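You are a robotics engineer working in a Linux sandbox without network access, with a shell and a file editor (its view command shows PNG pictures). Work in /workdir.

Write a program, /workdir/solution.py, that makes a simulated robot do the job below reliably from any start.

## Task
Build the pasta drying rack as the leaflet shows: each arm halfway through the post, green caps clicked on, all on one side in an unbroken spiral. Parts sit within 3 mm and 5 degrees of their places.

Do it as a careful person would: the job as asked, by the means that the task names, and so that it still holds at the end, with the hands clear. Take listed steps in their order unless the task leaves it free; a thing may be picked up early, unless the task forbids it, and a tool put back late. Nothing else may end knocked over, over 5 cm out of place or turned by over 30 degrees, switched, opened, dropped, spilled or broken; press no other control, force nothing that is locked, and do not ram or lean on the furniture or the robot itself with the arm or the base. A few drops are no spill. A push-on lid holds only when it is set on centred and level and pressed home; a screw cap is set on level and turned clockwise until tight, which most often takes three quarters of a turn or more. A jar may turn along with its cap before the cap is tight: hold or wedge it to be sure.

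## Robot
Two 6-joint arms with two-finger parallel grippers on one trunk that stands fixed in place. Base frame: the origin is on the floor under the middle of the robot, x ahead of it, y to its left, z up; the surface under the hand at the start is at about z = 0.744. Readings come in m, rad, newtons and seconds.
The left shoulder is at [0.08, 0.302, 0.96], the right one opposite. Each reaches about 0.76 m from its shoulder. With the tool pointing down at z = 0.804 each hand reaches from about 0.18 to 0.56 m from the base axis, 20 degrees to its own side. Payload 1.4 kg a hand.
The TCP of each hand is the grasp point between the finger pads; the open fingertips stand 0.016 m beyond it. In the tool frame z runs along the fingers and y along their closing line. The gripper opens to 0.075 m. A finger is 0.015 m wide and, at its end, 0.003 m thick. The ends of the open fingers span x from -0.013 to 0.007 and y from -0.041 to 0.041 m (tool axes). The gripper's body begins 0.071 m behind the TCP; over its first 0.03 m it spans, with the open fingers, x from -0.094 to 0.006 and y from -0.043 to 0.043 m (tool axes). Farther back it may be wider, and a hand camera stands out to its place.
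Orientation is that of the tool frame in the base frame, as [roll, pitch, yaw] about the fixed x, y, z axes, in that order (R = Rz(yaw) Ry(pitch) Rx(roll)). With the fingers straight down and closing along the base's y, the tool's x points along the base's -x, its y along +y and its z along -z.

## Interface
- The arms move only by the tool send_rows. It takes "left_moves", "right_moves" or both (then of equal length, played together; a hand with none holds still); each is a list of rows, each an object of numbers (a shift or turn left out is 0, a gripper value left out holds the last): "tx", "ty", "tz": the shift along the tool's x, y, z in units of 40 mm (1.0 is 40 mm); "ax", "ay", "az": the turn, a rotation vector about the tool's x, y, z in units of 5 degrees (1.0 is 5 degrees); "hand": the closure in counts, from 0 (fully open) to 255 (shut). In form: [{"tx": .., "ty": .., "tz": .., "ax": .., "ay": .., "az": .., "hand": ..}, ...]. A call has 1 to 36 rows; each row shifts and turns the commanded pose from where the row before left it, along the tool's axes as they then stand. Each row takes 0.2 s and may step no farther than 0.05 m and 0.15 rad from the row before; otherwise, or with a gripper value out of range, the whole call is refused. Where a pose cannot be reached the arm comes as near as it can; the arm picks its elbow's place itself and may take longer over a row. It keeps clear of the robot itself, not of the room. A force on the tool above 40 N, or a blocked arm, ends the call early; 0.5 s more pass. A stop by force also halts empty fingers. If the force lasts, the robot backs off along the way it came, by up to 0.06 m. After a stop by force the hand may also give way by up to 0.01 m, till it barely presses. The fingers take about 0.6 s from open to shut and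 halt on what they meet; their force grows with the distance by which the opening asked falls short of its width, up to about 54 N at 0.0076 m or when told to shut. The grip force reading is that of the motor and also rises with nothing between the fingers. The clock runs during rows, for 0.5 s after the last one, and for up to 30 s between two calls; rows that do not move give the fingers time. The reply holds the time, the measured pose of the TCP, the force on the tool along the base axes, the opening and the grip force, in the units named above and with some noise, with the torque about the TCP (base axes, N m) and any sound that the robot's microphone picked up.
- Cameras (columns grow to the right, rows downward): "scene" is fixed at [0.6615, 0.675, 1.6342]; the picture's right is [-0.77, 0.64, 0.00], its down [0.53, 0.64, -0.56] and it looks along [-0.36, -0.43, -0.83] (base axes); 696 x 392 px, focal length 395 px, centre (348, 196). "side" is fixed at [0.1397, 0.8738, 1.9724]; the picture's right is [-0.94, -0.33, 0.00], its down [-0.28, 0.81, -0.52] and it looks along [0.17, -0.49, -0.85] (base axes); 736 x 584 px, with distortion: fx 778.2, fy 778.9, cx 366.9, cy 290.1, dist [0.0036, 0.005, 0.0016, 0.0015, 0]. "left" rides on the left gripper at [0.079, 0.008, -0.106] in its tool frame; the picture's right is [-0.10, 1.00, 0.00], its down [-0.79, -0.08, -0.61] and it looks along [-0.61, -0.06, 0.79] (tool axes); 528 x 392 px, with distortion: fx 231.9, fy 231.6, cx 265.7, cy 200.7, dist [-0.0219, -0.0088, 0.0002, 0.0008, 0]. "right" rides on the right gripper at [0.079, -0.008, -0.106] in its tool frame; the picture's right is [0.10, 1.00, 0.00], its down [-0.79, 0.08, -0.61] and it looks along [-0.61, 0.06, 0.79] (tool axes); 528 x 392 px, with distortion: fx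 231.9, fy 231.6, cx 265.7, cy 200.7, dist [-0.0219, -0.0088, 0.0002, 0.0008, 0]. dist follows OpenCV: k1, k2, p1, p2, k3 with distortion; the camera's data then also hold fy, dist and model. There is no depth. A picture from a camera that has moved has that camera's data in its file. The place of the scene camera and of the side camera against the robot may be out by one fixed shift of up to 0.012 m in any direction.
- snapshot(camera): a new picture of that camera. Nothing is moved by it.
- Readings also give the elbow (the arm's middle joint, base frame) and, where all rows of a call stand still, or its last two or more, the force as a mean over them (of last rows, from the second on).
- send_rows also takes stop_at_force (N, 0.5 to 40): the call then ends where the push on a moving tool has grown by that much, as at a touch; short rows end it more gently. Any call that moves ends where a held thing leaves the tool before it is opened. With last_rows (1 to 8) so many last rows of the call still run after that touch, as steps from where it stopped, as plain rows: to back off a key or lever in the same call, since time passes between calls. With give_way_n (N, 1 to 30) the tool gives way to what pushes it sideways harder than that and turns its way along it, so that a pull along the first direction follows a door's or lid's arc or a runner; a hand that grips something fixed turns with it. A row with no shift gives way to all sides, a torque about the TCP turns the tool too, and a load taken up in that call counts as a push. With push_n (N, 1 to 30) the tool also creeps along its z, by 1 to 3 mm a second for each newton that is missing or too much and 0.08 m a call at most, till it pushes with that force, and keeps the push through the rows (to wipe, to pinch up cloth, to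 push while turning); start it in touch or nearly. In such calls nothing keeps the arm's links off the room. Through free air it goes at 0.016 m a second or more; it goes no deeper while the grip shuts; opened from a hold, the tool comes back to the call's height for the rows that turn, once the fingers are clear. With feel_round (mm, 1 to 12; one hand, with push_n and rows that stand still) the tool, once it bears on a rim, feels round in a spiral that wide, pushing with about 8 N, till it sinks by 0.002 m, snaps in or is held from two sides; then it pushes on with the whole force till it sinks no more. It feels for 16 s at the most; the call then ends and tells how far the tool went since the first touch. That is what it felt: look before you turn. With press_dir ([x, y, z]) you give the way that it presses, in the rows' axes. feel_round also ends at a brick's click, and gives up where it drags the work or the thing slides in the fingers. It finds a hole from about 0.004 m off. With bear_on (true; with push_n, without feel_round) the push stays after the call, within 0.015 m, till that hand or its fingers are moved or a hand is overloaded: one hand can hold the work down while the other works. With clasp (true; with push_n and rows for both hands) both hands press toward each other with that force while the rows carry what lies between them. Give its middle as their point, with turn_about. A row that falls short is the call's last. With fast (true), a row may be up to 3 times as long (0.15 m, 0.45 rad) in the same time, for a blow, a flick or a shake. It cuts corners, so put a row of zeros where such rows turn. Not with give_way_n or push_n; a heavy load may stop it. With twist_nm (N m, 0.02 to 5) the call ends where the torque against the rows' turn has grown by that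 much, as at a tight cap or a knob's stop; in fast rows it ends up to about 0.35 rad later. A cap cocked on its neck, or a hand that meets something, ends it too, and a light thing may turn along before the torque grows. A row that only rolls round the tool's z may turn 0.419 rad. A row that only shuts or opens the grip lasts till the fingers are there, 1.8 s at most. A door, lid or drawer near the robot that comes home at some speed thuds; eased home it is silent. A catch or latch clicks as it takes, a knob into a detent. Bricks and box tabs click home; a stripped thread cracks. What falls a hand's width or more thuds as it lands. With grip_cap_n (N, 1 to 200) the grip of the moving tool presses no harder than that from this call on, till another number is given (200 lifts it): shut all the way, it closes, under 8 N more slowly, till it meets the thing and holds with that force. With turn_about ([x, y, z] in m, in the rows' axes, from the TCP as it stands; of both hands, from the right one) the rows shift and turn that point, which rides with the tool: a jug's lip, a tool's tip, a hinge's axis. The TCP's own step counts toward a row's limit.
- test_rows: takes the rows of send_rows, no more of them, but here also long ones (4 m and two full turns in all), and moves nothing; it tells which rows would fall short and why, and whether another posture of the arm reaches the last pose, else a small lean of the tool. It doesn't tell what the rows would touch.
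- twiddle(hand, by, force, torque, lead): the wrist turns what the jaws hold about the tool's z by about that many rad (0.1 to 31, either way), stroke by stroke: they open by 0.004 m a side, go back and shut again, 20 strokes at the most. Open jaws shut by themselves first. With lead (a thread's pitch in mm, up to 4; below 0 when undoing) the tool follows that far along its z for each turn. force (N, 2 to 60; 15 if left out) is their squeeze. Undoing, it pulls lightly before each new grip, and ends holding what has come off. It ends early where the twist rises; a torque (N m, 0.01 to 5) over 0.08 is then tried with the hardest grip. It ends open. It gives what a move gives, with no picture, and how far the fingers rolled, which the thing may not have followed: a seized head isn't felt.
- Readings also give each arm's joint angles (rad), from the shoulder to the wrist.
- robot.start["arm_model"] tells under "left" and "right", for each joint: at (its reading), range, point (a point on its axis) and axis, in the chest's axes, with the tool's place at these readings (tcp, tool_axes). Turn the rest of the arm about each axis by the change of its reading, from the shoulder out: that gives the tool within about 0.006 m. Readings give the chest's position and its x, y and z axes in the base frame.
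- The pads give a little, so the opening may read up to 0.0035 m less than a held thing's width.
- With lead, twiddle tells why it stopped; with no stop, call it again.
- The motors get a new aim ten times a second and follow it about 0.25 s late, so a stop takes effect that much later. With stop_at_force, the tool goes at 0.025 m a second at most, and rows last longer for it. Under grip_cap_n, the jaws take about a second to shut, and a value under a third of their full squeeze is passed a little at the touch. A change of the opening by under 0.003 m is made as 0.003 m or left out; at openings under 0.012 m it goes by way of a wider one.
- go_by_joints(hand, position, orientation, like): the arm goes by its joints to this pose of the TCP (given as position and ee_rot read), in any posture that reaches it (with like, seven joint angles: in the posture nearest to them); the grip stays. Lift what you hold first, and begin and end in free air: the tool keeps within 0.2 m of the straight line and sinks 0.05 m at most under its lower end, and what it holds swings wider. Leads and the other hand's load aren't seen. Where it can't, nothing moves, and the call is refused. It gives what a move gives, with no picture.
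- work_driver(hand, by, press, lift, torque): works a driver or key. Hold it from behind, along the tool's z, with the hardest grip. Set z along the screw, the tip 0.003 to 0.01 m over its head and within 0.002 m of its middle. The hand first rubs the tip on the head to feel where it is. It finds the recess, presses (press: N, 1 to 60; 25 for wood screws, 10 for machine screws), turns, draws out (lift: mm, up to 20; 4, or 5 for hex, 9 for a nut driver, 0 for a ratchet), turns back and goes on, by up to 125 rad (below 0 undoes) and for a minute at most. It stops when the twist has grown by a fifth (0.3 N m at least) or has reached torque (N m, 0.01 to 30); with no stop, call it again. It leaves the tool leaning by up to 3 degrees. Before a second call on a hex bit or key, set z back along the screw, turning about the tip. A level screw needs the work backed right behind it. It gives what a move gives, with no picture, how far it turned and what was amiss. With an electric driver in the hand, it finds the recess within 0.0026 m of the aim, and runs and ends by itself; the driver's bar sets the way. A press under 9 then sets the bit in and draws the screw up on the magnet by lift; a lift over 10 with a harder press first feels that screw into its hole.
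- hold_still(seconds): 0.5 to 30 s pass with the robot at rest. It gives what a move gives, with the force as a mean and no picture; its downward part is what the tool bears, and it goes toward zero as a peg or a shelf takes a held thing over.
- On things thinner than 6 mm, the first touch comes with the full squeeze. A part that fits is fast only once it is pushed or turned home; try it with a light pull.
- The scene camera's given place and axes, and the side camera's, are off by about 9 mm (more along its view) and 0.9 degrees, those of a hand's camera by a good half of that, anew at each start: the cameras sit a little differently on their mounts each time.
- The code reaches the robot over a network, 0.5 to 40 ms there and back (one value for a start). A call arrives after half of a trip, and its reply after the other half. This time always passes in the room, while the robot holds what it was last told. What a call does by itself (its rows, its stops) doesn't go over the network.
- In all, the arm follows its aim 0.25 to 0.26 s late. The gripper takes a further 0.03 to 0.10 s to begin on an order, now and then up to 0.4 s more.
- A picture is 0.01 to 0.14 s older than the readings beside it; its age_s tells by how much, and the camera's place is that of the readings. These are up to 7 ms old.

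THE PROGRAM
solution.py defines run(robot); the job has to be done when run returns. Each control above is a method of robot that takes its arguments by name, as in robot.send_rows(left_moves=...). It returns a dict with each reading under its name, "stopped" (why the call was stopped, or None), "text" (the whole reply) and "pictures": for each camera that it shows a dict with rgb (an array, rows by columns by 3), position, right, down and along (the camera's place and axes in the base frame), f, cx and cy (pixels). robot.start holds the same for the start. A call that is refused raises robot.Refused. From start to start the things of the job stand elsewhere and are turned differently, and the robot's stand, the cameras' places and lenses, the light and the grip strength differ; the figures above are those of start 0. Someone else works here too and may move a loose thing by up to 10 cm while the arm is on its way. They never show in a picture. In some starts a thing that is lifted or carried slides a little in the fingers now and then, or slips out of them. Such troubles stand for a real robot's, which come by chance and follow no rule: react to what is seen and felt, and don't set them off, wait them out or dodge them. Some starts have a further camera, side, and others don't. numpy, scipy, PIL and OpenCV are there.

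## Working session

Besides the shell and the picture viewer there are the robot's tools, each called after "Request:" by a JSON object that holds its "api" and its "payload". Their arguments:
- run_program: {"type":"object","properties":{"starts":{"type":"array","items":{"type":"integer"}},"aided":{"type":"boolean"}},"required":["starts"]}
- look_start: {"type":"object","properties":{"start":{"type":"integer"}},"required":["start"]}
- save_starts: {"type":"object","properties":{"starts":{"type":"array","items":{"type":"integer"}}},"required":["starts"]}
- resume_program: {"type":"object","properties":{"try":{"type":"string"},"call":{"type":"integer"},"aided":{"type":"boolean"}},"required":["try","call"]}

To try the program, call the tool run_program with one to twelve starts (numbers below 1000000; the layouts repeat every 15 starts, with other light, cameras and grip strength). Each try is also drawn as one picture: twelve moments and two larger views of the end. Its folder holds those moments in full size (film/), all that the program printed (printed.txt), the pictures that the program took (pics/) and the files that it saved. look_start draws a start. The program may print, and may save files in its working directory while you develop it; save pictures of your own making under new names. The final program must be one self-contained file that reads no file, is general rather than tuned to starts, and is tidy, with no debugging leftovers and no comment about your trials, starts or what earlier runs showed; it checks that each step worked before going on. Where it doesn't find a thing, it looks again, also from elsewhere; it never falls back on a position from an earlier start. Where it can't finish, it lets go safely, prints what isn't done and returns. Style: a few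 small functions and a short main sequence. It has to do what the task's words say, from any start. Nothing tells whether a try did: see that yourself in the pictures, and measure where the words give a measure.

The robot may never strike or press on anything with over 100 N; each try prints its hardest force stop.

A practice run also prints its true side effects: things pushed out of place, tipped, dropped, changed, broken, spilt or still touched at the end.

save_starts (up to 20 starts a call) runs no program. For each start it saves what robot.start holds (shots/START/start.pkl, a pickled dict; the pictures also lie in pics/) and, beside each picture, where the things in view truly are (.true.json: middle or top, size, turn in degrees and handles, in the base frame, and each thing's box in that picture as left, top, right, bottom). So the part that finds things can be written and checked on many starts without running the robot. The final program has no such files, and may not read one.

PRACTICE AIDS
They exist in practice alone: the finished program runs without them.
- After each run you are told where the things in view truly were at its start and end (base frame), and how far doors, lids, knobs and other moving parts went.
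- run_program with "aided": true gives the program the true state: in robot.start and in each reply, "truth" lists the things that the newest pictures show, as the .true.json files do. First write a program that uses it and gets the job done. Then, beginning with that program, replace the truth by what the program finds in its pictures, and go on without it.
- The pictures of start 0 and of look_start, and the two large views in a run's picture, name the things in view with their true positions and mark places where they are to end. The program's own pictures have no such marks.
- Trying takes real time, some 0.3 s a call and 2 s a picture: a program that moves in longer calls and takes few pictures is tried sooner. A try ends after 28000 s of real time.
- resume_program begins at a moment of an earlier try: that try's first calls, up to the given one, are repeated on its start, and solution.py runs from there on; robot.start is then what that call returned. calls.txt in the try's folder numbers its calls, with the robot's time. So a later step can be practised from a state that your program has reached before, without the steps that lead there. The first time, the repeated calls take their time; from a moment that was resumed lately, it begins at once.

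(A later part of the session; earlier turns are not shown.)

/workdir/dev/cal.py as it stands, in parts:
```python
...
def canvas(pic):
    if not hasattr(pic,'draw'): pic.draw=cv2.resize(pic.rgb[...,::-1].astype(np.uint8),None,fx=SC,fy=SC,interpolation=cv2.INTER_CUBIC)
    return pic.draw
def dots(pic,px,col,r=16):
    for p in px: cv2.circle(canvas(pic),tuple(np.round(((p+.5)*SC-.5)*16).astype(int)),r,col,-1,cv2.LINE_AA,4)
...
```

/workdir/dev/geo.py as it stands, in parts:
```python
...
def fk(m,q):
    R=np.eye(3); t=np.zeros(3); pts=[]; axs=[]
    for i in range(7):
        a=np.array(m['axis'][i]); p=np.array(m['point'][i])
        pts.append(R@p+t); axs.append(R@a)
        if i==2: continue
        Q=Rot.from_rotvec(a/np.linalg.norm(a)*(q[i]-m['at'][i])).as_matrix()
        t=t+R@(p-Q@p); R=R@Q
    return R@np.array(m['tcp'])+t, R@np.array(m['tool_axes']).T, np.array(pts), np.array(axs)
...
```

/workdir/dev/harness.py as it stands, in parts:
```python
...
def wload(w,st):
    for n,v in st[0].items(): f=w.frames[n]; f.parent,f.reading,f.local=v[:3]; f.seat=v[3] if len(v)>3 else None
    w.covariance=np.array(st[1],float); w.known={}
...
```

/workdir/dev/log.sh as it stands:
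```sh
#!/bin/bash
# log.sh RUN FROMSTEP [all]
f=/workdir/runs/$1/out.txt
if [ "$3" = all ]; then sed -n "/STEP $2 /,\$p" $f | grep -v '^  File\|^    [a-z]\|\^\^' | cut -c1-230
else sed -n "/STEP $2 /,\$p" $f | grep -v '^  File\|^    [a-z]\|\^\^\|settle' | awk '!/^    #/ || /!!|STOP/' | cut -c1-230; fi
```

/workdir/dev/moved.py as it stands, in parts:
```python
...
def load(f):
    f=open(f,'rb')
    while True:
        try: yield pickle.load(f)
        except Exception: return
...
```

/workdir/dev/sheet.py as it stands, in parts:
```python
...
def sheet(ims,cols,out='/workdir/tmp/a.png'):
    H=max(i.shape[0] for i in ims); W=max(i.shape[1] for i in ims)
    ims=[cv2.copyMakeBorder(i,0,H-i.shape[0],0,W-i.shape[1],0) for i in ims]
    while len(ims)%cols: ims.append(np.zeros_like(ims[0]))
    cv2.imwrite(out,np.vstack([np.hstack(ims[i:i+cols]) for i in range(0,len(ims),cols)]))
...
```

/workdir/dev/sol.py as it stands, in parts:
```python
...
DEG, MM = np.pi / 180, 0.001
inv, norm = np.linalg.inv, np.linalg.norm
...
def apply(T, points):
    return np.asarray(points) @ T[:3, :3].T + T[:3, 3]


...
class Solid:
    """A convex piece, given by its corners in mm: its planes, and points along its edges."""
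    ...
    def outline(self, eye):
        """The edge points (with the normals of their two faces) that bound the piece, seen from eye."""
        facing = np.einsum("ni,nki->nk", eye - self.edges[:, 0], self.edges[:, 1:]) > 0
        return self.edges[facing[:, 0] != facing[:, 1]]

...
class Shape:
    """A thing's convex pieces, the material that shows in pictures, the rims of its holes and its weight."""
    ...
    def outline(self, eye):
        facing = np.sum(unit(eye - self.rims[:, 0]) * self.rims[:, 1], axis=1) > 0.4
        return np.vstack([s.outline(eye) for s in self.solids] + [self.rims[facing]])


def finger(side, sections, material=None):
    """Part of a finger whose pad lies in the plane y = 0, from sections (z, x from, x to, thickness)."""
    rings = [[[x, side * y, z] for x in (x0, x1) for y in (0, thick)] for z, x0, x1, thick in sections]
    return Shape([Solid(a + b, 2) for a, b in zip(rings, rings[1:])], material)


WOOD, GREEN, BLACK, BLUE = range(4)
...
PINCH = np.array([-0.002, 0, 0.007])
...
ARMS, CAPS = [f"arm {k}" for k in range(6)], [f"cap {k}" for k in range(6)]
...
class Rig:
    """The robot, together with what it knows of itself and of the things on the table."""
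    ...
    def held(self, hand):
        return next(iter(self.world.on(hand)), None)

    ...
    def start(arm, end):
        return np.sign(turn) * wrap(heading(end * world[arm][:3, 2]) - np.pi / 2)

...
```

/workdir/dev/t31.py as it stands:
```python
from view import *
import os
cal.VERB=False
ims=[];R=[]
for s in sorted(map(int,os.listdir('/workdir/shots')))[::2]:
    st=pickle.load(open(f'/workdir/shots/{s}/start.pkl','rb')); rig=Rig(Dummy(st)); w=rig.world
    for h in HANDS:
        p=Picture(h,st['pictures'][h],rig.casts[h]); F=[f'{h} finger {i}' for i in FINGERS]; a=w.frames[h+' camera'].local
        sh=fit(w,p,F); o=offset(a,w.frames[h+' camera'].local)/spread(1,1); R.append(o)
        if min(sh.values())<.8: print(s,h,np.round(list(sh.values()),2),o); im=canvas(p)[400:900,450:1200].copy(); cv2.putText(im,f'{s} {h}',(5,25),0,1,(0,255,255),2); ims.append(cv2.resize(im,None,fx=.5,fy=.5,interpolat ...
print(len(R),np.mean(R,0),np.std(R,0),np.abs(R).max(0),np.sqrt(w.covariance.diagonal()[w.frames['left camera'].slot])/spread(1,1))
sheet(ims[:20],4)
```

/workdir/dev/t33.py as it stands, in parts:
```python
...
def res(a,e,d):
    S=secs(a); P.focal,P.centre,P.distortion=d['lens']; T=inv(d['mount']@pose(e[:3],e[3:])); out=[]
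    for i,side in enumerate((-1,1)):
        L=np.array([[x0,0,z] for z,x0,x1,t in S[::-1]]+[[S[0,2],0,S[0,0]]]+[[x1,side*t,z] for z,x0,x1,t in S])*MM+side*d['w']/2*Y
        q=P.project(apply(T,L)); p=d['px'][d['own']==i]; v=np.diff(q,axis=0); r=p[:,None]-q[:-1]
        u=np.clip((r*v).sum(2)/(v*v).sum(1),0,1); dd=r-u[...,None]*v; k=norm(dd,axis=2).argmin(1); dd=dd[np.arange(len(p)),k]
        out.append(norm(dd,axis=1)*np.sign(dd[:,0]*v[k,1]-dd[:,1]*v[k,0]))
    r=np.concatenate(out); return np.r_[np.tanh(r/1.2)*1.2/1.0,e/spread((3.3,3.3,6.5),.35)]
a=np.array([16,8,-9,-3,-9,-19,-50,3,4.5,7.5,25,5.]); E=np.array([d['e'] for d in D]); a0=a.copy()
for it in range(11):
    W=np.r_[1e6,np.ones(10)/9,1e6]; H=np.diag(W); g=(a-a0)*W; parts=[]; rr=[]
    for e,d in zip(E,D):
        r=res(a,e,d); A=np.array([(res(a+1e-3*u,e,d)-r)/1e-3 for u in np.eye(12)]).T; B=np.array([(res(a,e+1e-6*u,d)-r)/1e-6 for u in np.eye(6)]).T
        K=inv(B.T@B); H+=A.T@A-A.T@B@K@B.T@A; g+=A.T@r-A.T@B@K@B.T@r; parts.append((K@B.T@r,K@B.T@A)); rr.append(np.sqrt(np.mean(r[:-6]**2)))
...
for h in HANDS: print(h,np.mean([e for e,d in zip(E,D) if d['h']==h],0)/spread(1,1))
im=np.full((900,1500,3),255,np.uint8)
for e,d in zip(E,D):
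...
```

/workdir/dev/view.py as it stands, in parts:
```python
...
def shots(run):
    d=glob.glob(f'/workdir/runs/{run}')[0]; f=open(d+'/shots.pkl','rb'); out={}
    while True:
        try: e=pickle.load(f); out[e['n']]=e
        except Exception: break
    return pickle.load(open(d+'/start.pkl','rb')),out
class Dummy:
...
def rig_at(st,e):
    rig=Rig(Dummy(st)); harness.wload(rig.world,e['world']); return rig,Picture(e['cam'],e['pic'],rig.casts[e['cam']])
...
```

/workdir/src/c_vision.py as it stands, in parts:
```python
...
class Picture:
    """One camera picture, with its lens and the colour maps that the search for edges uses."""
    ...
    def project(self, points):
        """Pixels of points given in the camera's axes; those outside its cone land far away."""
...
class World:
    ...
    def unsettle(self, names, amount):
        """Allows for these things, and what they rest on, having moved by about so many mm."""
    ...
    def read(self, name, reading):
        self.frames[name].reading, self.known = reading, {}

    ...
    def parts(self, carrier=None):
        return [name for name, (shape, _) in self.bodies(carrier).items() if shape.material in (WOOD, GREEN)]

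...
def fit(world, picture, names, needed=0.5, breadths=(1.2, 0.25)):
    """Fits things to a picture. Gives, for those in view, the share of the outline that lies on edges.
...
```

View /workdir/tmp/a.png

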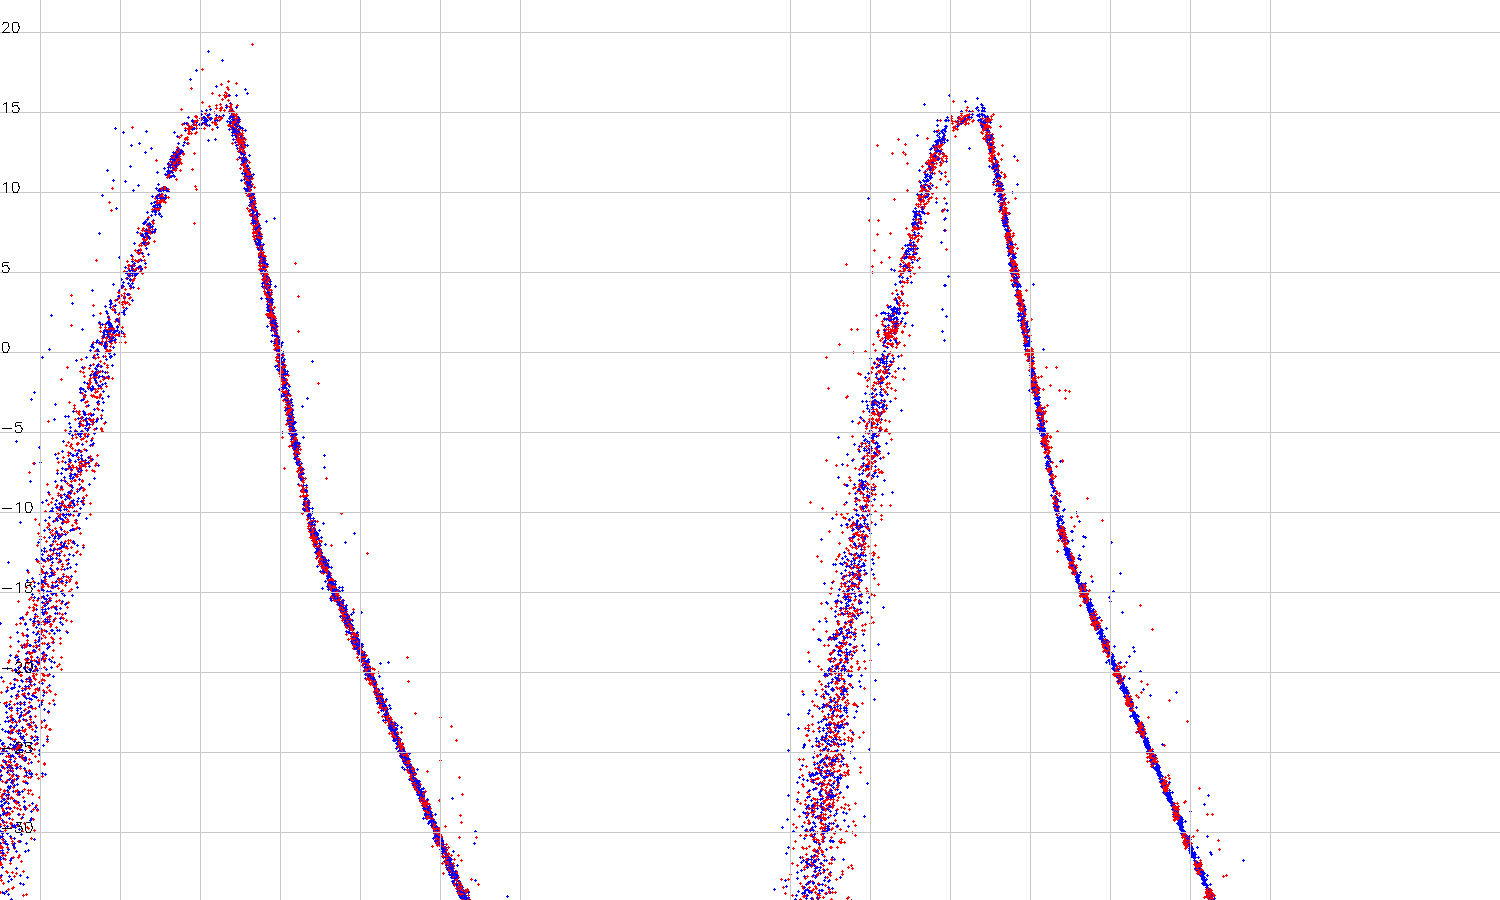

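```bash
cd /workdir/dev; python3 - <<'E'
s=open('t33.py').read()
s=s.replace("[[x0,0,z] for z,x0,x1,t in S[::-1]]+[[S[0,2],0,S[0,0]]]","[[x0,side*(a[12]+a[13]*(16-z)/66),z] for z,x0,x1,t in S[::-1]]+[[S[0,2],side*a[12],S[0,0]]]")
s=s.replace("25,5.])","25,5.,0,0])").replace("np.eye(12)","np.eye(14)").replace("np.ones(10)/9,1e6]","np.ones(10)/9,1e6,.1,.1]")
s=s[:s.index('im=np.full')]+"print(np.percentile(rr,[10,50,90]))"
open('t33.py','w').write(s)
E
python3 t33.py
```

```text
187
0.684 [ 16.     9.36 -11.27  -4.22 -11.85 -28.14 -54.48   3.01   3.46   6.71  22.31   5.    -0.25   1.  ] [ 0.68 -0.62  1.17 -0.08  0.01 -0.05] [2.99 2.98 6.24 0.18 0.14 0.27]
0.639 [ 16.     7.34 -11.64  -4.99 -14.46 -29.15 -55.02   2.29   3.05   6.03  21.45   5.    -0.71   1.25] [ 0.72 -0.53  3.38 -0.01 -0.   -0.04] [2.93 2.94 6.14 0.19 0.16 0.27]
0.632 [ 16.     4.49 -11.49  -5.14 -17.   -28.91 -55.72   1.85   3.1    5.56  21.03   5.    -1.07   1.29] [ 0.73 -0.63  4.82 -0.01 -0.   -0.03] [2.91 2.9  6.07 0.2  0.16 0.27]
0.63 [ 16.     3.86 -11.38  -5.12 -17.53 -28.76 -55.9    1.68   3.04   5.37  20.88   5.    -1.24   1.31] [ 0.73 -0.7   5.44 -0.01 -0.   -0.03] [2.89 2.89 6.05 0.2  0.16 0.27]
[[ 16.    -5.12   5.     1.68]
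 [  3.86 -17.53   6.     3.04]
 [-11.38 -28.76   6.5    5.37]
 [-50.   -55.9    7.    20.88]]
left [ 1.25 -0.86  5.83  0.01  0.03  0.02]
right [ 0.22 -0.54  5.06 -0.02 -0.04 -0.08]
[0.59 0.63 0.67]
```

```bash
cd /workdir; dev/e <<'E'
sub('b','''FINGERS = {side: finger(side, [(16, -3, 5, 3), (-9, -19, 6, 7.5), (-50, -50, 7, 25), (-71, -94, 7, 27)], BLACK)
           for side in (-1, 1)}''','''FINGER_SECTIONS = (16, -6, 5, 2.9), (3, -18, 6, 4.4), (-12, -28, 6.5, 6.8), (-50, -52, 7, 22), (-71, -94, 7, 27)
FINGERS = {side: finger(side, FINGER_SECTIONS) for side in (-1, 1)}''')
sub('b','''def finger(side, sections, material=None):
    """Part of a finger whose''','''def finger(side, sections):
    """A finger whose''')
sub('b','zip(rings, rings[1:])], material)','zip(rings, rings[1:])], BLACK)')
E
cd dev; python3 t31.py | tail -12
```

```text
85 right [0.46 0.79] [ -2.42   0.6  -11.41   0.08   0.04  -0.09]
87 left [0.73 0.67] [-0.98  1.83 -0.74  0.06 -0.06  0.03]
87 right [0.89 0.32] [ 3.7  -1.58 -9.22  0.13  0.09 -0.23]
89 left [0.33 0.87] [ 3.01  1.66  8.78 -0.53  0.03 -0.02]
89 right [0.48 0.78] [-1.52 -1.9  -1.27  0.13  0.01 -0.1 ]
103 left [0.52 0.58] [-0.35 -0.74  2.68  0.1  -0.01 -0.09]
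103 right [0.85 0.48] [ 1.07  2.25 -7.23 -0.32  0.15  0.17]
118 left [0.87 0.47] [  4.65  -1.34 -22.5   -0.07   0.2    0.21]
118 right [0.53 0.72] [ -4.35   2.66 -10.01  -0.11  -0.23  -0.1 ]
133 left [0.6  0.56] [ 1.7  -2.51 -5.97 -0.24 -0.04 -0.43]
133 right [0.73 0.52] [ 1.12 -1.55 -7.16 -0.04  0.26  0.39]
96 [ 1.01  0.73 -4.28 -0.1   0.01 -0.02] [3.56 2.97 7.28 0.21 0.15 0.23] [11.83  7.61 22.5   0.72  0.44  0.66] [0.95 0.58 0.28 0.27 0.33 0.25]
```

View /workdir/tmp/a.png

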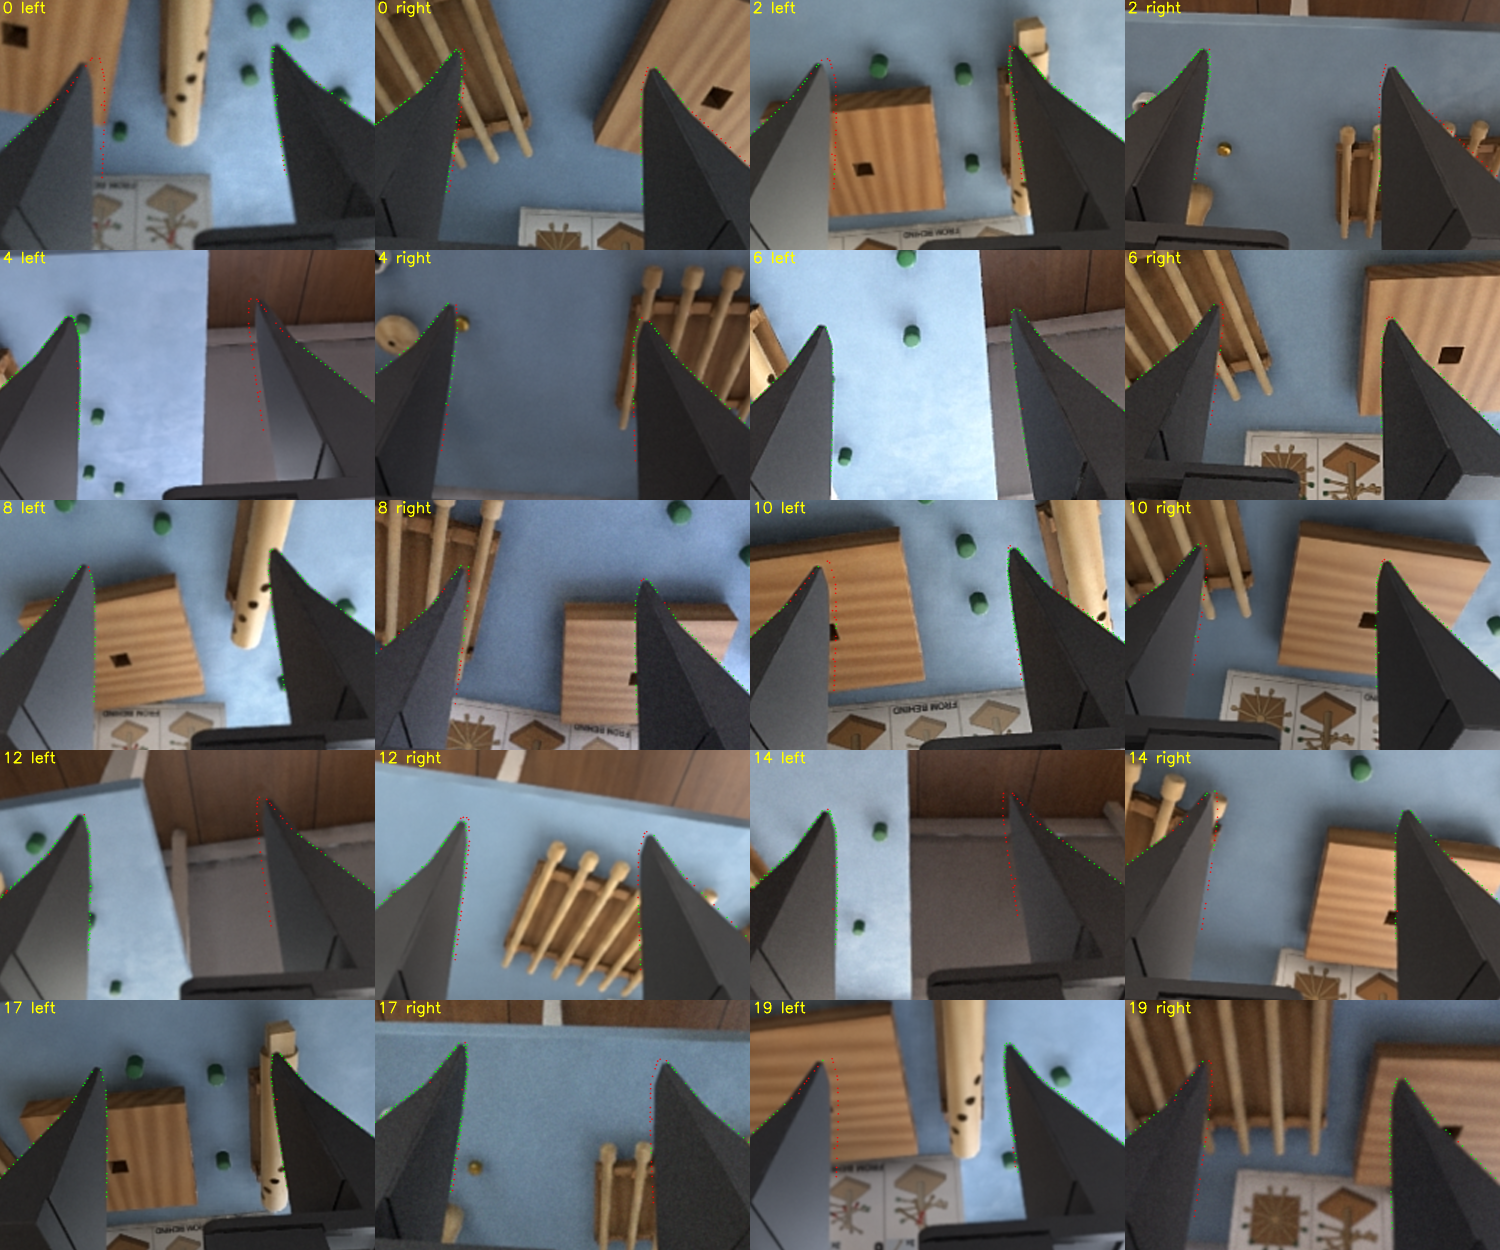

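```bash
cd /workdir/dev; python3 - <<'E'
s=open('t33.py').read()
s=s.replace("1e6,.1,.1]","1e6,1e6,1e6]").replace("range(11)","range(7)")
s+='''
ims=[]
for e,d in list(zip(E,D))[:6]:
    st=pickle.load(open(f"/workdir/shots/{d['s']}/start.pkl",'rb')); p=Picture(d['h'],st['pictures'][d['h']]); r=res(a,e,d)[:-6]
    dots(p,d['px'][r>.5],(0,0,255),24); dots(p,d['px'][r<-.5],(255,0,0),24); dots(p,d['px'][abs(r)<=.5],(0,255,0),24); ims.append(canvas(p)[400:1176,250:1350])
sheet([cv2.resize(i,None,fx=.7,fy=.7,interpolation=cv2.INTER_AREA) for i in ims[:4]],2)
'''
open('t33.py','w').write(s)
E
python3 t33.py | tail -1
```

```text
[0.6  0.65 0.69]
```

View /workdir/tmp/a.png

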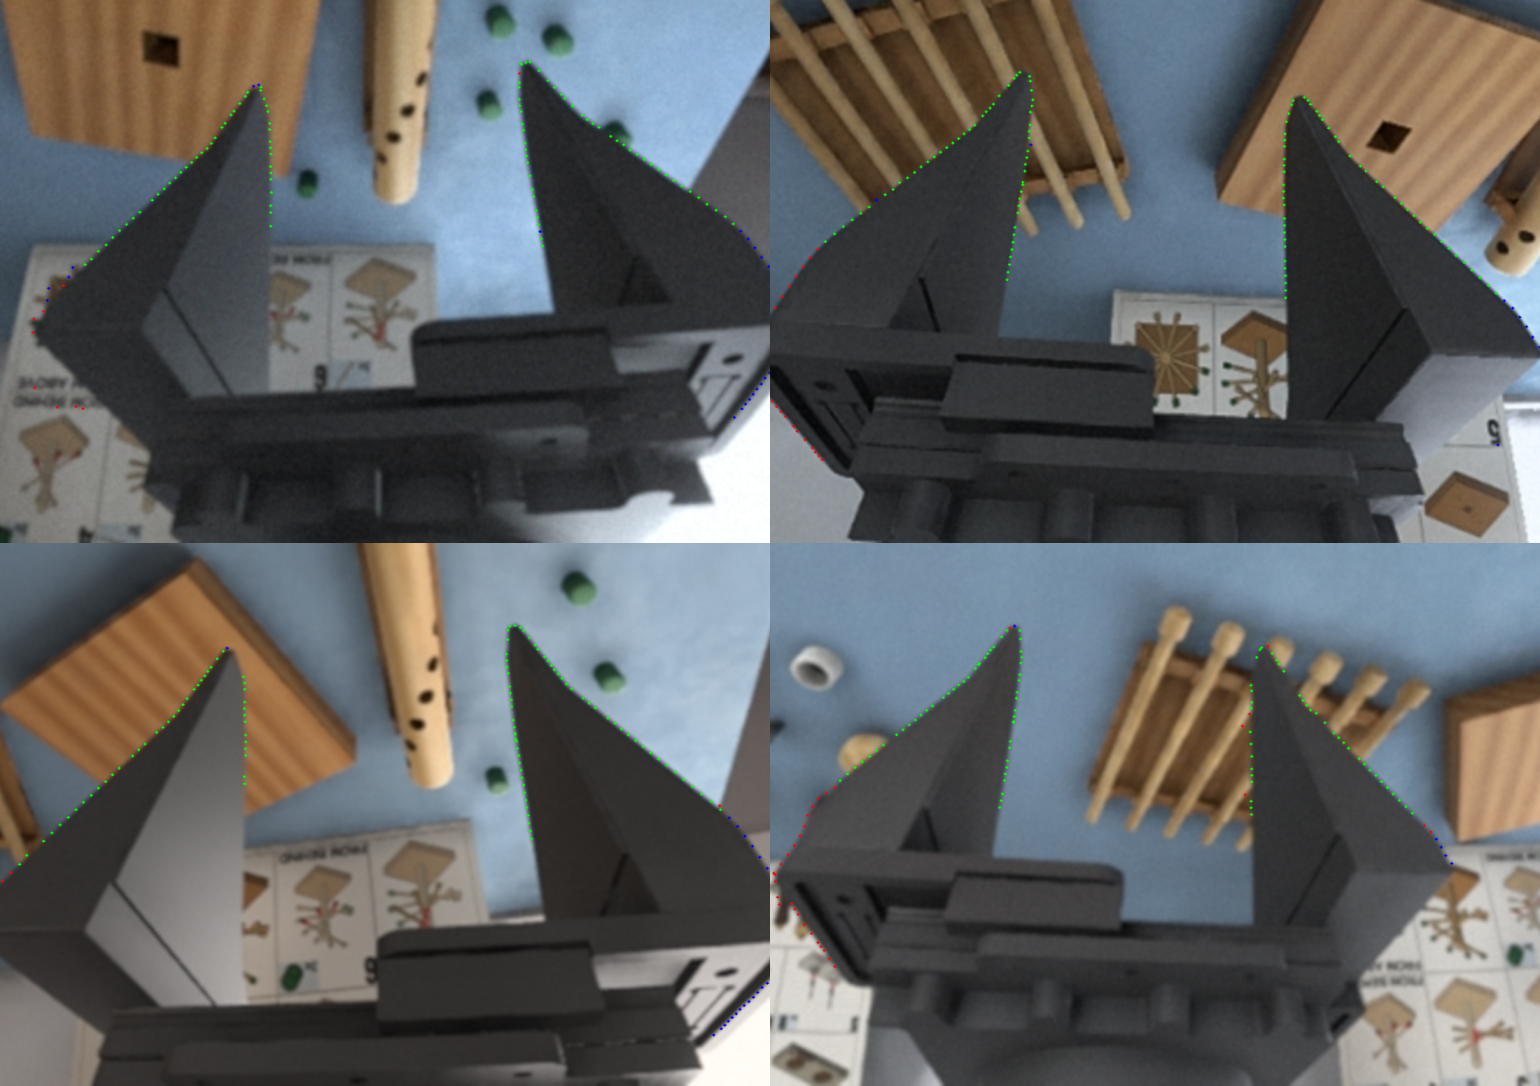

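```bash
cd /workdir; dev/e <<'E'
sub('b','''    """A thing's convex pieces, the material that shows in pictures, the rims of its holes and its weight."""

    def __init__(self, solids, material=None, rims=np.zeros((0, 3, 3)), weight=0.0):
        self.solids, self.material, self.rims, self.weight = solids, material, rims, weight
        points = np.vstack([s.corners for s in solids] + [s.edges[:, 0] for s in solids])
''','''    """A thing's convex pieces, its material, the rims of its holes, its weight and its roughly known pieces."""

    def __init__(self, solids, material=None, rims=np.zeros((0, 3, 3)), weight=0.0, rough=()):
        self.exact, self.solids = solids, [*solids, *rough]
        self.material, self.rims, self.weight = material, rims, weight
        points = np.vstack([s.corners for s in self.solids] + [s.edges[:, 0] for s in self.solids])
''')
sub('b','[s.outline(eye) for s in self.solids]','[s.outline(eye) for s in self.exact]')
sub('b','''    return Shape([Solid(a + b, 2) for a, b in zip(rings, rings[1:])], BLACK)''','''    pieces = [Solid(a + b, 2) for a, b in zip(rings, rings[1:])]
    return Shape(pieces[:-1], BLACK, rough=pieces[-1:])''')
E
cd dev; python3 t31.py | tail -22
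```

```text
35 right [0.64 1.  ] [-3.7   1.31 -1.91 -0.16 -0.07  0.01]
96 [ 0.9  -0.17  0.91 -0.07 -0.   -0.01] [3.02 2.92 5.8  0.2  0.14 0.28] [10.89  8.82 16.41  0.65  0.34  0.91] [0.95 0.62 0.71 0.3  0.34 0.22]
```

```bash
cd /workdir/dev; cat > slips.py <<'E'
"""slips.py RUNGLOB: jumps in the estimated pose of a held part"""
from cal import *
import glob
def loads(f):
    f=open(f,'rb')
    while True:
        try: yield pickle.load(f)
        except Exception: return
for d in sorted(glob.glob('/workdir/runs/'+sys.argv[1])):
    last={}; out=[]
    for e in loads(d+'/shots.pkl'):
        now={(n,v[0]):(v[2],e['n']) for n,v in e['world'][0].items() if v[0] in HANDS and n.split()[0] in('arm','cap','post') and (len(v)<4 or v[3] is None)}
        for k in now:
            if k in last:
                A,B=last[k][0],now[k][0]; s=(apply(B@inv(A),PINCH/2)-PINCH/2)/MM; a=norm(np.cross(A[:3,2],B[:3,2]))/DEG
                if norm(s)>3.5 or a>3.5: out.append(f'#{last[k][1]} {k[0]} {np.round(s).astype(int).tolist()} {a:.0f}deg')
        last=now
    print(d.split('/')[-1],'; '.join(out))
E
python3 slips.py '02[012]_*'
```

```text
020_start1 
020_start10 #109 post [-3, -1, 2] 0deg
020_start13 
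020_start2 #167 arm 0 [-3, -1, 1] 1deg
020_start30 #519 arm 1 [2, 0, -3] 0deg
020_start7 #365 arm 2 [-3, 0, 3] 0deg
021_start0 
021_start1 
022_start16 #64 arm 0 [-3, -1, 4] 7deg; #66 arm 0 [1, 0, -3] 4deg; #159 arm 2 [-5, 0, 2] 0deg; #594 cap 5 [-4, 0, 1] 0deg
022_start18 #143 arm 0 [5, 0, 4] 1deg; #145 arm 0 [5, 0, -7] 1deg
022_start21 
022_start27 #109 post [2, -1, -4] 0deg; #330 cap 0 [-18, -1, 33] 11deg
022_start28 #72 post [-2, 0, -4] 0deg; #75 post [1, 0, 3] 0deg
022_start34 #367 arm 2 [3, 0, -2] 3deg
022_start55 
022_start58 #96 arm 0 [0, 0, 4] 1deg
022_start80 #48 post [4, 0, 0] 0deg
022_start81 #71 cap 3 [-9, 0, 11] 2deg; #115 post [-5, -1, 3] 1deg; #117 post [3, 0, -3] 0deg
```

```bash
cd /workdir && dev/log.sh 022_start27 8 all | grep -v settle | sed -n 1,75p | cut -c1-190
```

```text
STEP 8 mount_cap [2] call 300 t 398 real 559
  best take a cap (15, 0)
    #301 t399 send l n2 [ 275.2  380.  1063.6] F [0.6, -1.0, -1.2] w 0.0439
    #302 t402 send l n11 [468.3 268.5 806.8] F [-3.4, 0.8, 0.2] w 0.0439
   see#303 left  b:77 a0:100 | b[4,-1,-1]y-145t0
    #304 t404 send l n5 [478.7 265.5 782.3] F [-6.2, 0.5, 1.6] w 0.0439
   see#305 left  b:61 | b[4,-2,-1]y-145t0
    #306 t405 send l n5 [485.6 265.3 759.6] F [0.9, -0.6, 0.4] w 0.0439
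    #307 t406 send l n2 [487.7 264.7 759.9] F [-0.1, -0.4, 0.4] w 0.0188
    #308 t408 send l n6 [486.5 264.3 807. ] F [-5.6, -0.1, -0.6] w 0.0188
  best put on cap 0 (16, -1)
    #309 t412 send l n16 [422.7 143.9 956.4] F [2.0, -1.2, -1.6] w 0.0188
  best hold arm 2 (11, 0)
    #310 t413 send r n2 [ 508.1 -173.9  991.1] F [-0.1, 1.6, -1.0] w 0.0437
    #311 t414 go_b r n0 [ 507.7 -173.6  991.6] F [0.6, 0.0, 1.0] w 0.0437
    #312 t416 send r n5 [ 518.3 -189.9  986.8] F [-0.1, 0.5, -0.2] w 0.0437
   see#313 right b:98 p:96 a0:92 a1:97 a2:94 | b[3,-2,-1]y-145t0 p[3,-2,0]y-147t0
    #314 t417 send r n5 [ 518.1 -176.1  965.9] F [-0.8, -0.8, -0.5] w 0.0437
   see#315 right b:100 p:97 a0:96 a1:96 a2:97 | b[3,-2,-1]y-145t0 p[3,-2,0]y-147t0
    #316 t419 send r n5 [ 519.7 -159.   949.1] F [0.8, -0.5, 0.5] w 0.0437
    #317 t420 send r n2 [ 519.6 -158.7  948.9] F [-1.9, -0.7, -1.3] w 0.0186
   see#318 left  b:100 p:97 c0:57 a0:98 a1:98 a2:90 | b[4,-2,-1]y-145t0 p[4,-3,-1]y-147t0 c0[3,-1,0] a2[4,-3,-1]
   see#319 right b:98 p:94 a0:97 a1:97 a2:97 | b[4,-2,-1]y-145t0 p[4,-3,-1]y-147t0 a2[4,-2,-2]
    #320 t422 send l n3 [429.7 125.9 960.3] F [-4.5, 1.1, 2.2] w 0.0188
    #321 t423 send l n2 [431.4 116.9 960.2] F [-1.0, 0.2, 1.8] w 0.0188
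   see#322 left  b:100 p:96 c0:48 a0:76 a1:95 a2:92 | b[4,-3,-1]y-145t0 p[4,-3,-1]y-147t0 c0[2,-2,0] a2[4,-3,-1]
   see#322 left  c0:36 | c0[2,-2,0]
   see#322 left  c0:37 | c0[2,-2,0]
SETBACK cap 0 did not show where expected ['mount_cap', 'press_cap', 'feel_in', 'check']
    #323 t424 send r n2 [ 519.7 -158.7  948.9] F [-0.6, -0.7, 0.8] w 0.0437
    #324 t426 send r n6 [ 518.8 -189.3  986.9] F [0.1, 0.1, 0.2] w 0.0437
    #325 t427 send l n4 [425.  143.  959.2] F [-0.3, -1.1, -0.7] w 0.0188
    #326 t431 send l n16 [ 274.7  379.8 1060.3] F [2.3, 0.0, 0.2] w 0.0188
    #327 t436 send r n20 [ 279.2 -371.7 1058.6] F [1.7, -0.3, 1.4] w 0.0437
   see#328 scene b:96 a0:100 | b[4,-2,-1]y-145t0
   see#329 side  b:100 p:88 c0:44 a0:100 a1:99 a2:90 | b[4,-2,-1]y-145t0 p[4,-3,-1]y-147t0 c0[3,0,0]
   see#330 left  b:100 p:100 c0:62 a0:74 a1:87 | b[4,-1,-1]y-145t0 p[4,-2,-1]y-147t0 c0[26,7,-28]
   see#331 right b:100 p:97 a0:99 a1:96 a2:98 | b[4,-2,-1]y-145t0 p[3,-2,0]y-147t0
  best put on cap 0 (20, -1)
    #332 t441 send l n16 [388.6 149.2 970.6] F [-0.7, 0.7, 2.9] w 0.0188
  best hold arm 2 (11, 0)
    #333 t442 send r n2 [ 279.3 -371.6 1058.6] F [2.0, -0.8, 0.6] w 0.0437
    #334 t447 send r n20 [ 518.4 -191.8  986.8] F [-4.4, -0.8, -2.0] w 0.0437
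   see#335 right b:97 p:98 a0:97 a1:96 a2:95 | b[4,-2,-1]y-145t0 p[4,-2,0]y-147t0
    #336 t448 send r n5 [ 519.5 -174.   963.5] F [-6.3, 0.3, -2.3] w 0.0437
   see#337 right b:99 p:97 a0:98 a1:93 a2:92 | b[4,-2,-1]y-145t0 p[4,-2,0]y-147t0
    #338 t450 send r n5 [ 519.7 -158.5  949.5] F [7.8, -0.4, 1.1] w 0.0437
    #339 t451 send r n2 [ 519.6 -159.   948.9] F [-2.0, -0.3, 0.2] w 0.0186
   see#340 left  b:100 p:96 c0:59 a0:85 a1:90 a2:94 | b[4,-1,-1]y-145t0 p[4,-2,0]y-147t0 c0[37,-9,-11] a2[5,-3,0]
   see#341 right b:99 p:93 a0:97 a1:98 a2:94 | b[4,-1,-1]y-145t0 p[4,-2,0]y-147t0 a2[5,-3,-1]
    #342 t453 send l n3 [392.5 127.  968. ] F [-2.0, 0.7, 1.3] w 0.0188
    #343 t454 send l n1 [396.6 121.4 973.1] F [-2.1, 1.5, -2.1] w 0.0188
   see#344 left  b:100 p:97 c0:65 a0:87 a1:90 a2:95 | b[4,-1,-1]y-145t0 p[4,-2,0]y-147t0 c0[37,-8,-10] a2[5,-2,-1]
    #345 t455 send l n2 [397.7 119.4 973.5] F [0.3, -1.0, 2.3] w 0.0188
    #346 t456 send l n1 [396.6 117.6 971.5] F [-2.0, 0.8, 1.9] w 0.0188
    #347 t457 send l n1 [396.2 118.  970.7] F [-0.7, 0.4, 0.3] w 0.0188
    #348 t457 send l n1 [396.5 117.5 971.6] F [0.3, 0.9, 3.9] w 0.0188
    #349 t458 send l n1 [398.2 112.5 970.8] F [-1.7, 2.2, 3.4] w 0.0188
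    #350 t460 send l n7 [400.4 104.1 973.5] F [-1.4, 0.6, 4.0] w 0.0188
   see#351 left  b:100 p:95 c0:54 a0:100 a1:76 a2:96 | b[4,-1,-1]y-145t0 p[4,-2,0]y-147t0 c0[36,-6,-10] a2[4,-2,-1]
   dab [ 0.6 -0.2 -2.8] [ 1.1 -0.6  2.5] [-0.5  1.7 11.1] [-1.3  1.6 11.5 -0.4 -1.1  0.3]
    #352 t461 send l n1 [401.6 101.6 972.6] F [-2.2, 2.9, -0.1] w 0.0188
    #353 t462 send l n3 [392.9  89.3 980.1] F [0.6, -1.0, 1.6] w 0.0188
  squeeze 6 [ -6.8   7.4 110.7] [0.6, -1.0, 1.6] [6.7, -4.6, 1.9]
    #354 t464 send l n3 [384.2  78.4 984. ] F [-0.7, 0.0, -1.0] w 0.0188
  squeeze 12 [ 5.3 11.7 66.8] [-0.7, 0.0, -1.0] [-0.2, -0.7, -2.2]
    #355 t465 send l n3 [381.4  73.9 976.2] F [-0.8, 1.7, 2.6] w 0.0188
  squeeze 18 [26.2 12.6 28.5] [-0.8, 1.7, 2.6] [-3.9, -1.6, -3.5]
    #356 t466 send l n3 [378.2  72.6 957.2] F [2.6, -0.6, -1.8] w 0.0188
SETBACK the right arm did not get where it was sent ['mount_cap', 'press_cap', 'squeeze', 'follow']
    #357 t467 go_b r n0 [487.7 -77.2 956.5] F [-7.6, -0.9, -4.5] w 0.0186
    #358 t467 send r n1 [488.1 -77.3 956.9] F [-6.9, -0.9, -6.4] w 0.0186
    #359 t469 send r n2 [486.3 -74.9 959.8] F [0.2, 0.2, -1.1] w 0.0437
    #360 t470 send r n6 [ 496.9 -113.7  989.9] F [2.0, 0.4, 1.0] w 0.0437
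    #361 t473 send l n10 [387.2 148.8 970.2] F [1.3, -0.7, 0.9] w 0.0188
```

```bash
cd /workdir/dev; cat > t34.py <<'E'
"""held caps: shares with the present code"""
from view import *
cal.VERB=False; ims=[]; cal.SC=K=6; R=32; A=[]
for run in sorted(glob.glob('/workdir/runs/02[012]_*')):
    st,S=shots(run.split('/')[-1]); r0=Rig(Dummy(st)); F=[f'left finger {i}' for i in FINGERS]; fit(r0.world,Picture('left',st['pictures']['left'],r0.casts['left']),F); out=[]
    for n in S:
        c=[k for k in CAPS if S[n]['world'][0][k][0]=='left']
        if not c or S[n]['cam']!='left' or n%2: continue
        rig,p=rig_at(st,S[n]); w=rig.world; c=c[0]
        d=w.frames['left camera'].local@inv(r0.world.frames['left camera'].local)
        for f in F: w.frames[f].reading=d@w.frames[f].reading
        w.known={}; w.unsettle([c],2); sh=fit(w,p,[k for k in w.parts() if norm(w[k][:3,3]-w[c][:3,3])<.2],0.).get(c,0); out.append(round(sh*100))
        px=p.project(apply(inv(w[p.camera])@w[c],[np.zeros(3)]))[0]; im=cv2.getRectSubPix(canvas(p),(2*R*K,2*R*K),tuple((px+.5)*K)); im=np.uint8(np.clip(im*(230/np.percentile(im,97)),0,255))
        cv2.putText(im,f'{run[-8:]} #{n} {sh:.2f}',(3,14),0,.5,(0,255,255),1); ims.append((sh,im))
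    print(run[-11:],*out); A+=out
print(np.percentile(A,[0,5,25,50]))
ims.sort(key=lambda a:a[0]); sheet([i for s,i in ims[:16:2]+ims[len(ims)//2:][:4]],4)
E
timeout 550 python3 t34.py
```

```text
/020_start1
020_start10 79 55 53 89 89 90
020_start13 71 55 64 64 71 83 73
/020_start2 75 75 100 100 100 57
020_start30 50 81 81 100 100 100 100 100 95 58 75 83 89 100 100 100
/020_start7 52 71 57 71 81
/021_start0
/021_start1
022_start16 100 90 100 100 100 100 88 100 100 100
022_start18 60 58 96 75 100 90
022_start21 65
022_start27 71 43 52 43 79 65 70 61
022_start28 64
022_start34 68 62 75 85 89 90
022_start55 62 61 53 94 100 100 100 100 100 90 89 94
022_start58 95 71 81 72 65 78
022_start80 100 100
022_start81 54 47 60 100 100 90 89 90 100 100
[43.   52.05 65.   84.  ]
```

View /workdir/tmp/a.png

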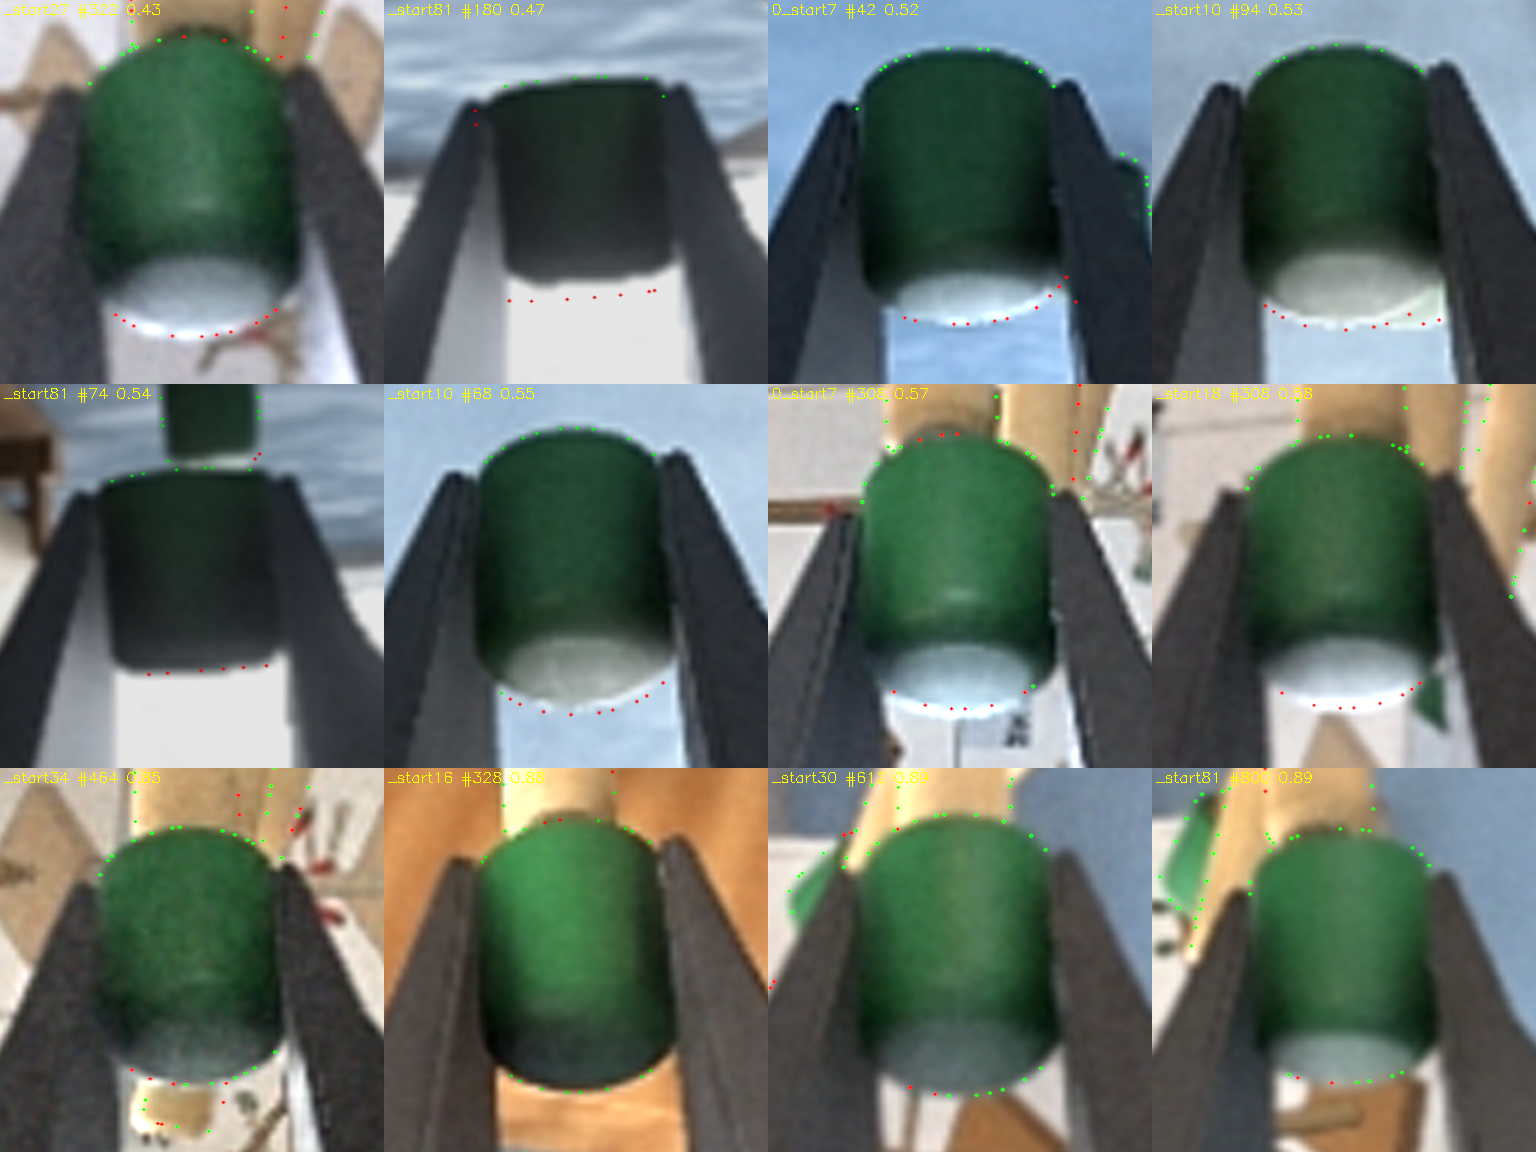

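```bash
cd /workdir/dev; cat > t35.py <<'E'
"""true pose of held parts in the (estimated) hand frame"""
from view import *
def track(run):
    st,S=shots(run); rig=Rig(Dummy(st)); w=rig.world; H={}
    for n,e in S.items():
        harness.wload(w,e['world'])
        for h in HANDS:
            a=rig.held(h)
            if not a or w.frames[a].seat: continue
            T=[t for t in e['truth'] or [] if t['name'].endswith(a.split()[0])]; c=apply(w[a],w.frames[a].shape.centre)
            if not T: continue
            t=min(T,key=lambda t:norm(c-t['centre']))
            if norm(c-t['centre'])<.045: H.setdefault((a,h),[]).append((n,apply(inv(w[h]),t['centre'])/MM))
    return H
if __name__=='__main__':
  for run in sorted(glob.glob('/workdir/runs/'+sys.argv[1])):
    run=run.split('/')[-1]
    for k,v in track(run).items():
        for (n0,a),(n1,b) in zip(v,v[1:]):
            if norm(a-b)>(3 if 'cap' in k[0] else 6) and n1-n0<25: print(run,k,n0,n1,a.round(),(b-a).round())
E
timeout 550 python3 t35.py '02[02]_*'; sed -n '/#58 /,/#67 /p' ../runs/022_start16/out.txt | cut -c1-200
```

```text
020_start1 ('arm 2', 'right') 177 181 [-135.    3.   -4.] [7. 6. 5.]
020_start1 ('arm 2', 'right') 184 186 [-128.    9.    0.] [-6. -8. -3.]
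020_start10 ('arm 2', 'right') 290 313 [-128.    0.   25.] [23. -1. 52.]
020_start13 ('arm 2', 'right') 231 252 [-114.    2.   58.] [ 6.  2. 15.]
020_start2 ('arm 5', 'right') 682 688 [-120.   -2.   50.] [ 3.  7. -1.]
020_start2 ('arm 5', 'right') 691 694 [-117.    6.   49.] [-4. -7.  1.]
020_start2 ('arm 5', 'right') 716 737 [-120.   -1.   50.] [12. -0. 21.]
020_start30 ('arm 3', 'right') 227 248 [-128.    3.   14.] [25. -0. 62.]
020_start30 ('arm 1', 'right') 540 563 [-127.    1.  -10.] [23.  1. 84.]
022_start16 ('cap 2', 'left') 242 243 [-1. -1. 17.] [-3. -1. -3.]
022_start27 ('cap 0', 'left') 322 328 [-1.  0.  5.] [2. 1. 2.]
022_start27 ('cap 0', 'left') 331 335 [1. 1. 7.] [-1. -1. -3.]
022_start34 ('arm 0', 'right') 198 201 [-110.    3.   53.] [-9. -0.  0.]
022_start34 ('arm 0', 'right') 223 228 [-117.    1.   50.] [ 6.  2. -0.]
022_start34 ('arm 0', 'right') 231 233 [-111.    3.   50.] [-8. -1.  2.]
022_start34 ('arm 2', 'right') 365 367 [-115.    1.   55.] [-2.  2. -9.]
022_start34 ('arm 2', 'right') 367 372 [-117.    3.   47.] [5. 1. 5.]
022_start34 ('arm 2', 'right') 375 377 [-112.    3.   50.] [-6. -1.  2.]
022_start55 ('arm 0', 'right') 143 150 [-131.   -1.   -8.] [ 8.  9. -2.]
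022_start55 ('arm 0', 'right') 153 155 [-122.    8.  -10.] [-9. -8.  5.]
022_start55 ('arm 1', 'right') 670 675 [-133.   -3.   -8.] [ 7. 11.  5.]
022_start55 ('arm 1', 'right') 678 680 [-125.    8.   -3.] [ -9. -11.   2.]
022_start80 ('arm 0', 'right') 186 189 [-114.    6.   52.] [ 3. -5.  4.]
022_start80 ('arm 3', 'right') 582 587 [-117.   -3.   56.] [-2.  7. -2.]
022_start80 ('arm 3', 'right') 590 592 [-119.    5.   55.] [ 1. -8.  1.]
022_start81 ('cap 3', 'left') 65 69 [-3. -9. 16.] [-3.  0. -2.]
022_start81 ('post', 'left') 95 115 [-1.  2. -1.] [ 0. -9.  2.]
022_start81 ('arm 0', 'right') 185 188 [-112.   -4.   57.] [ 6.  4. -3.]
    #58 t77 send r n1 [ 414.1 -225.3  752.9] F [0.2, 0.5, 1.6] w 0.044
   settle right [-0.8  1.4  0.3]
    #59 t78 send r n1 [ 411.7 -226.9  751.8] F [-0.4, 1.1, 1.2] w 0.044
   settle right [ 1.4 -0.7  0.4]
    #60 t79 send r n2 [ 410.9 -226.6  751.5] F [-2.0, -0.8, 1.3] w 0.0185
    #61 t81 send r n6 [ 410.1 -226.8  800.4] F [-0.1, 0.6, -2.1] w 0.0185
  best thread arm 0 (30, 2)
    #62 t86 send l n20 [ 282.   378.6 1062.9] F [1.1, -0.3, 0.8] w 0.0681
    #63 t90 send r n17 [ 252.3 -251.6  890.2] F [-1.3, 1.8, 0.2] w 0.0185
   see#64 right b:95 p:85 a0:69 | b[-2,4,-2]y-155t0 p[-1,3,1]y-154t0 a0[-7,10,-9]
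    #65 t95 send l n18 [405.2 -19.2 937.1] F [0.7, -0.2, 2.3] w 0.0681
   see#66 left  p:90 a0:47 | p[-2,3,1]y-154t0 a0[-7,10,-9]
   see#66 left  a0:98 | a0[-4,4,-1]
    #67 t97 send r n3 [ 257.  -242.5  887.6] F [1.0, 0.1, 0.5] w 0.0185
```

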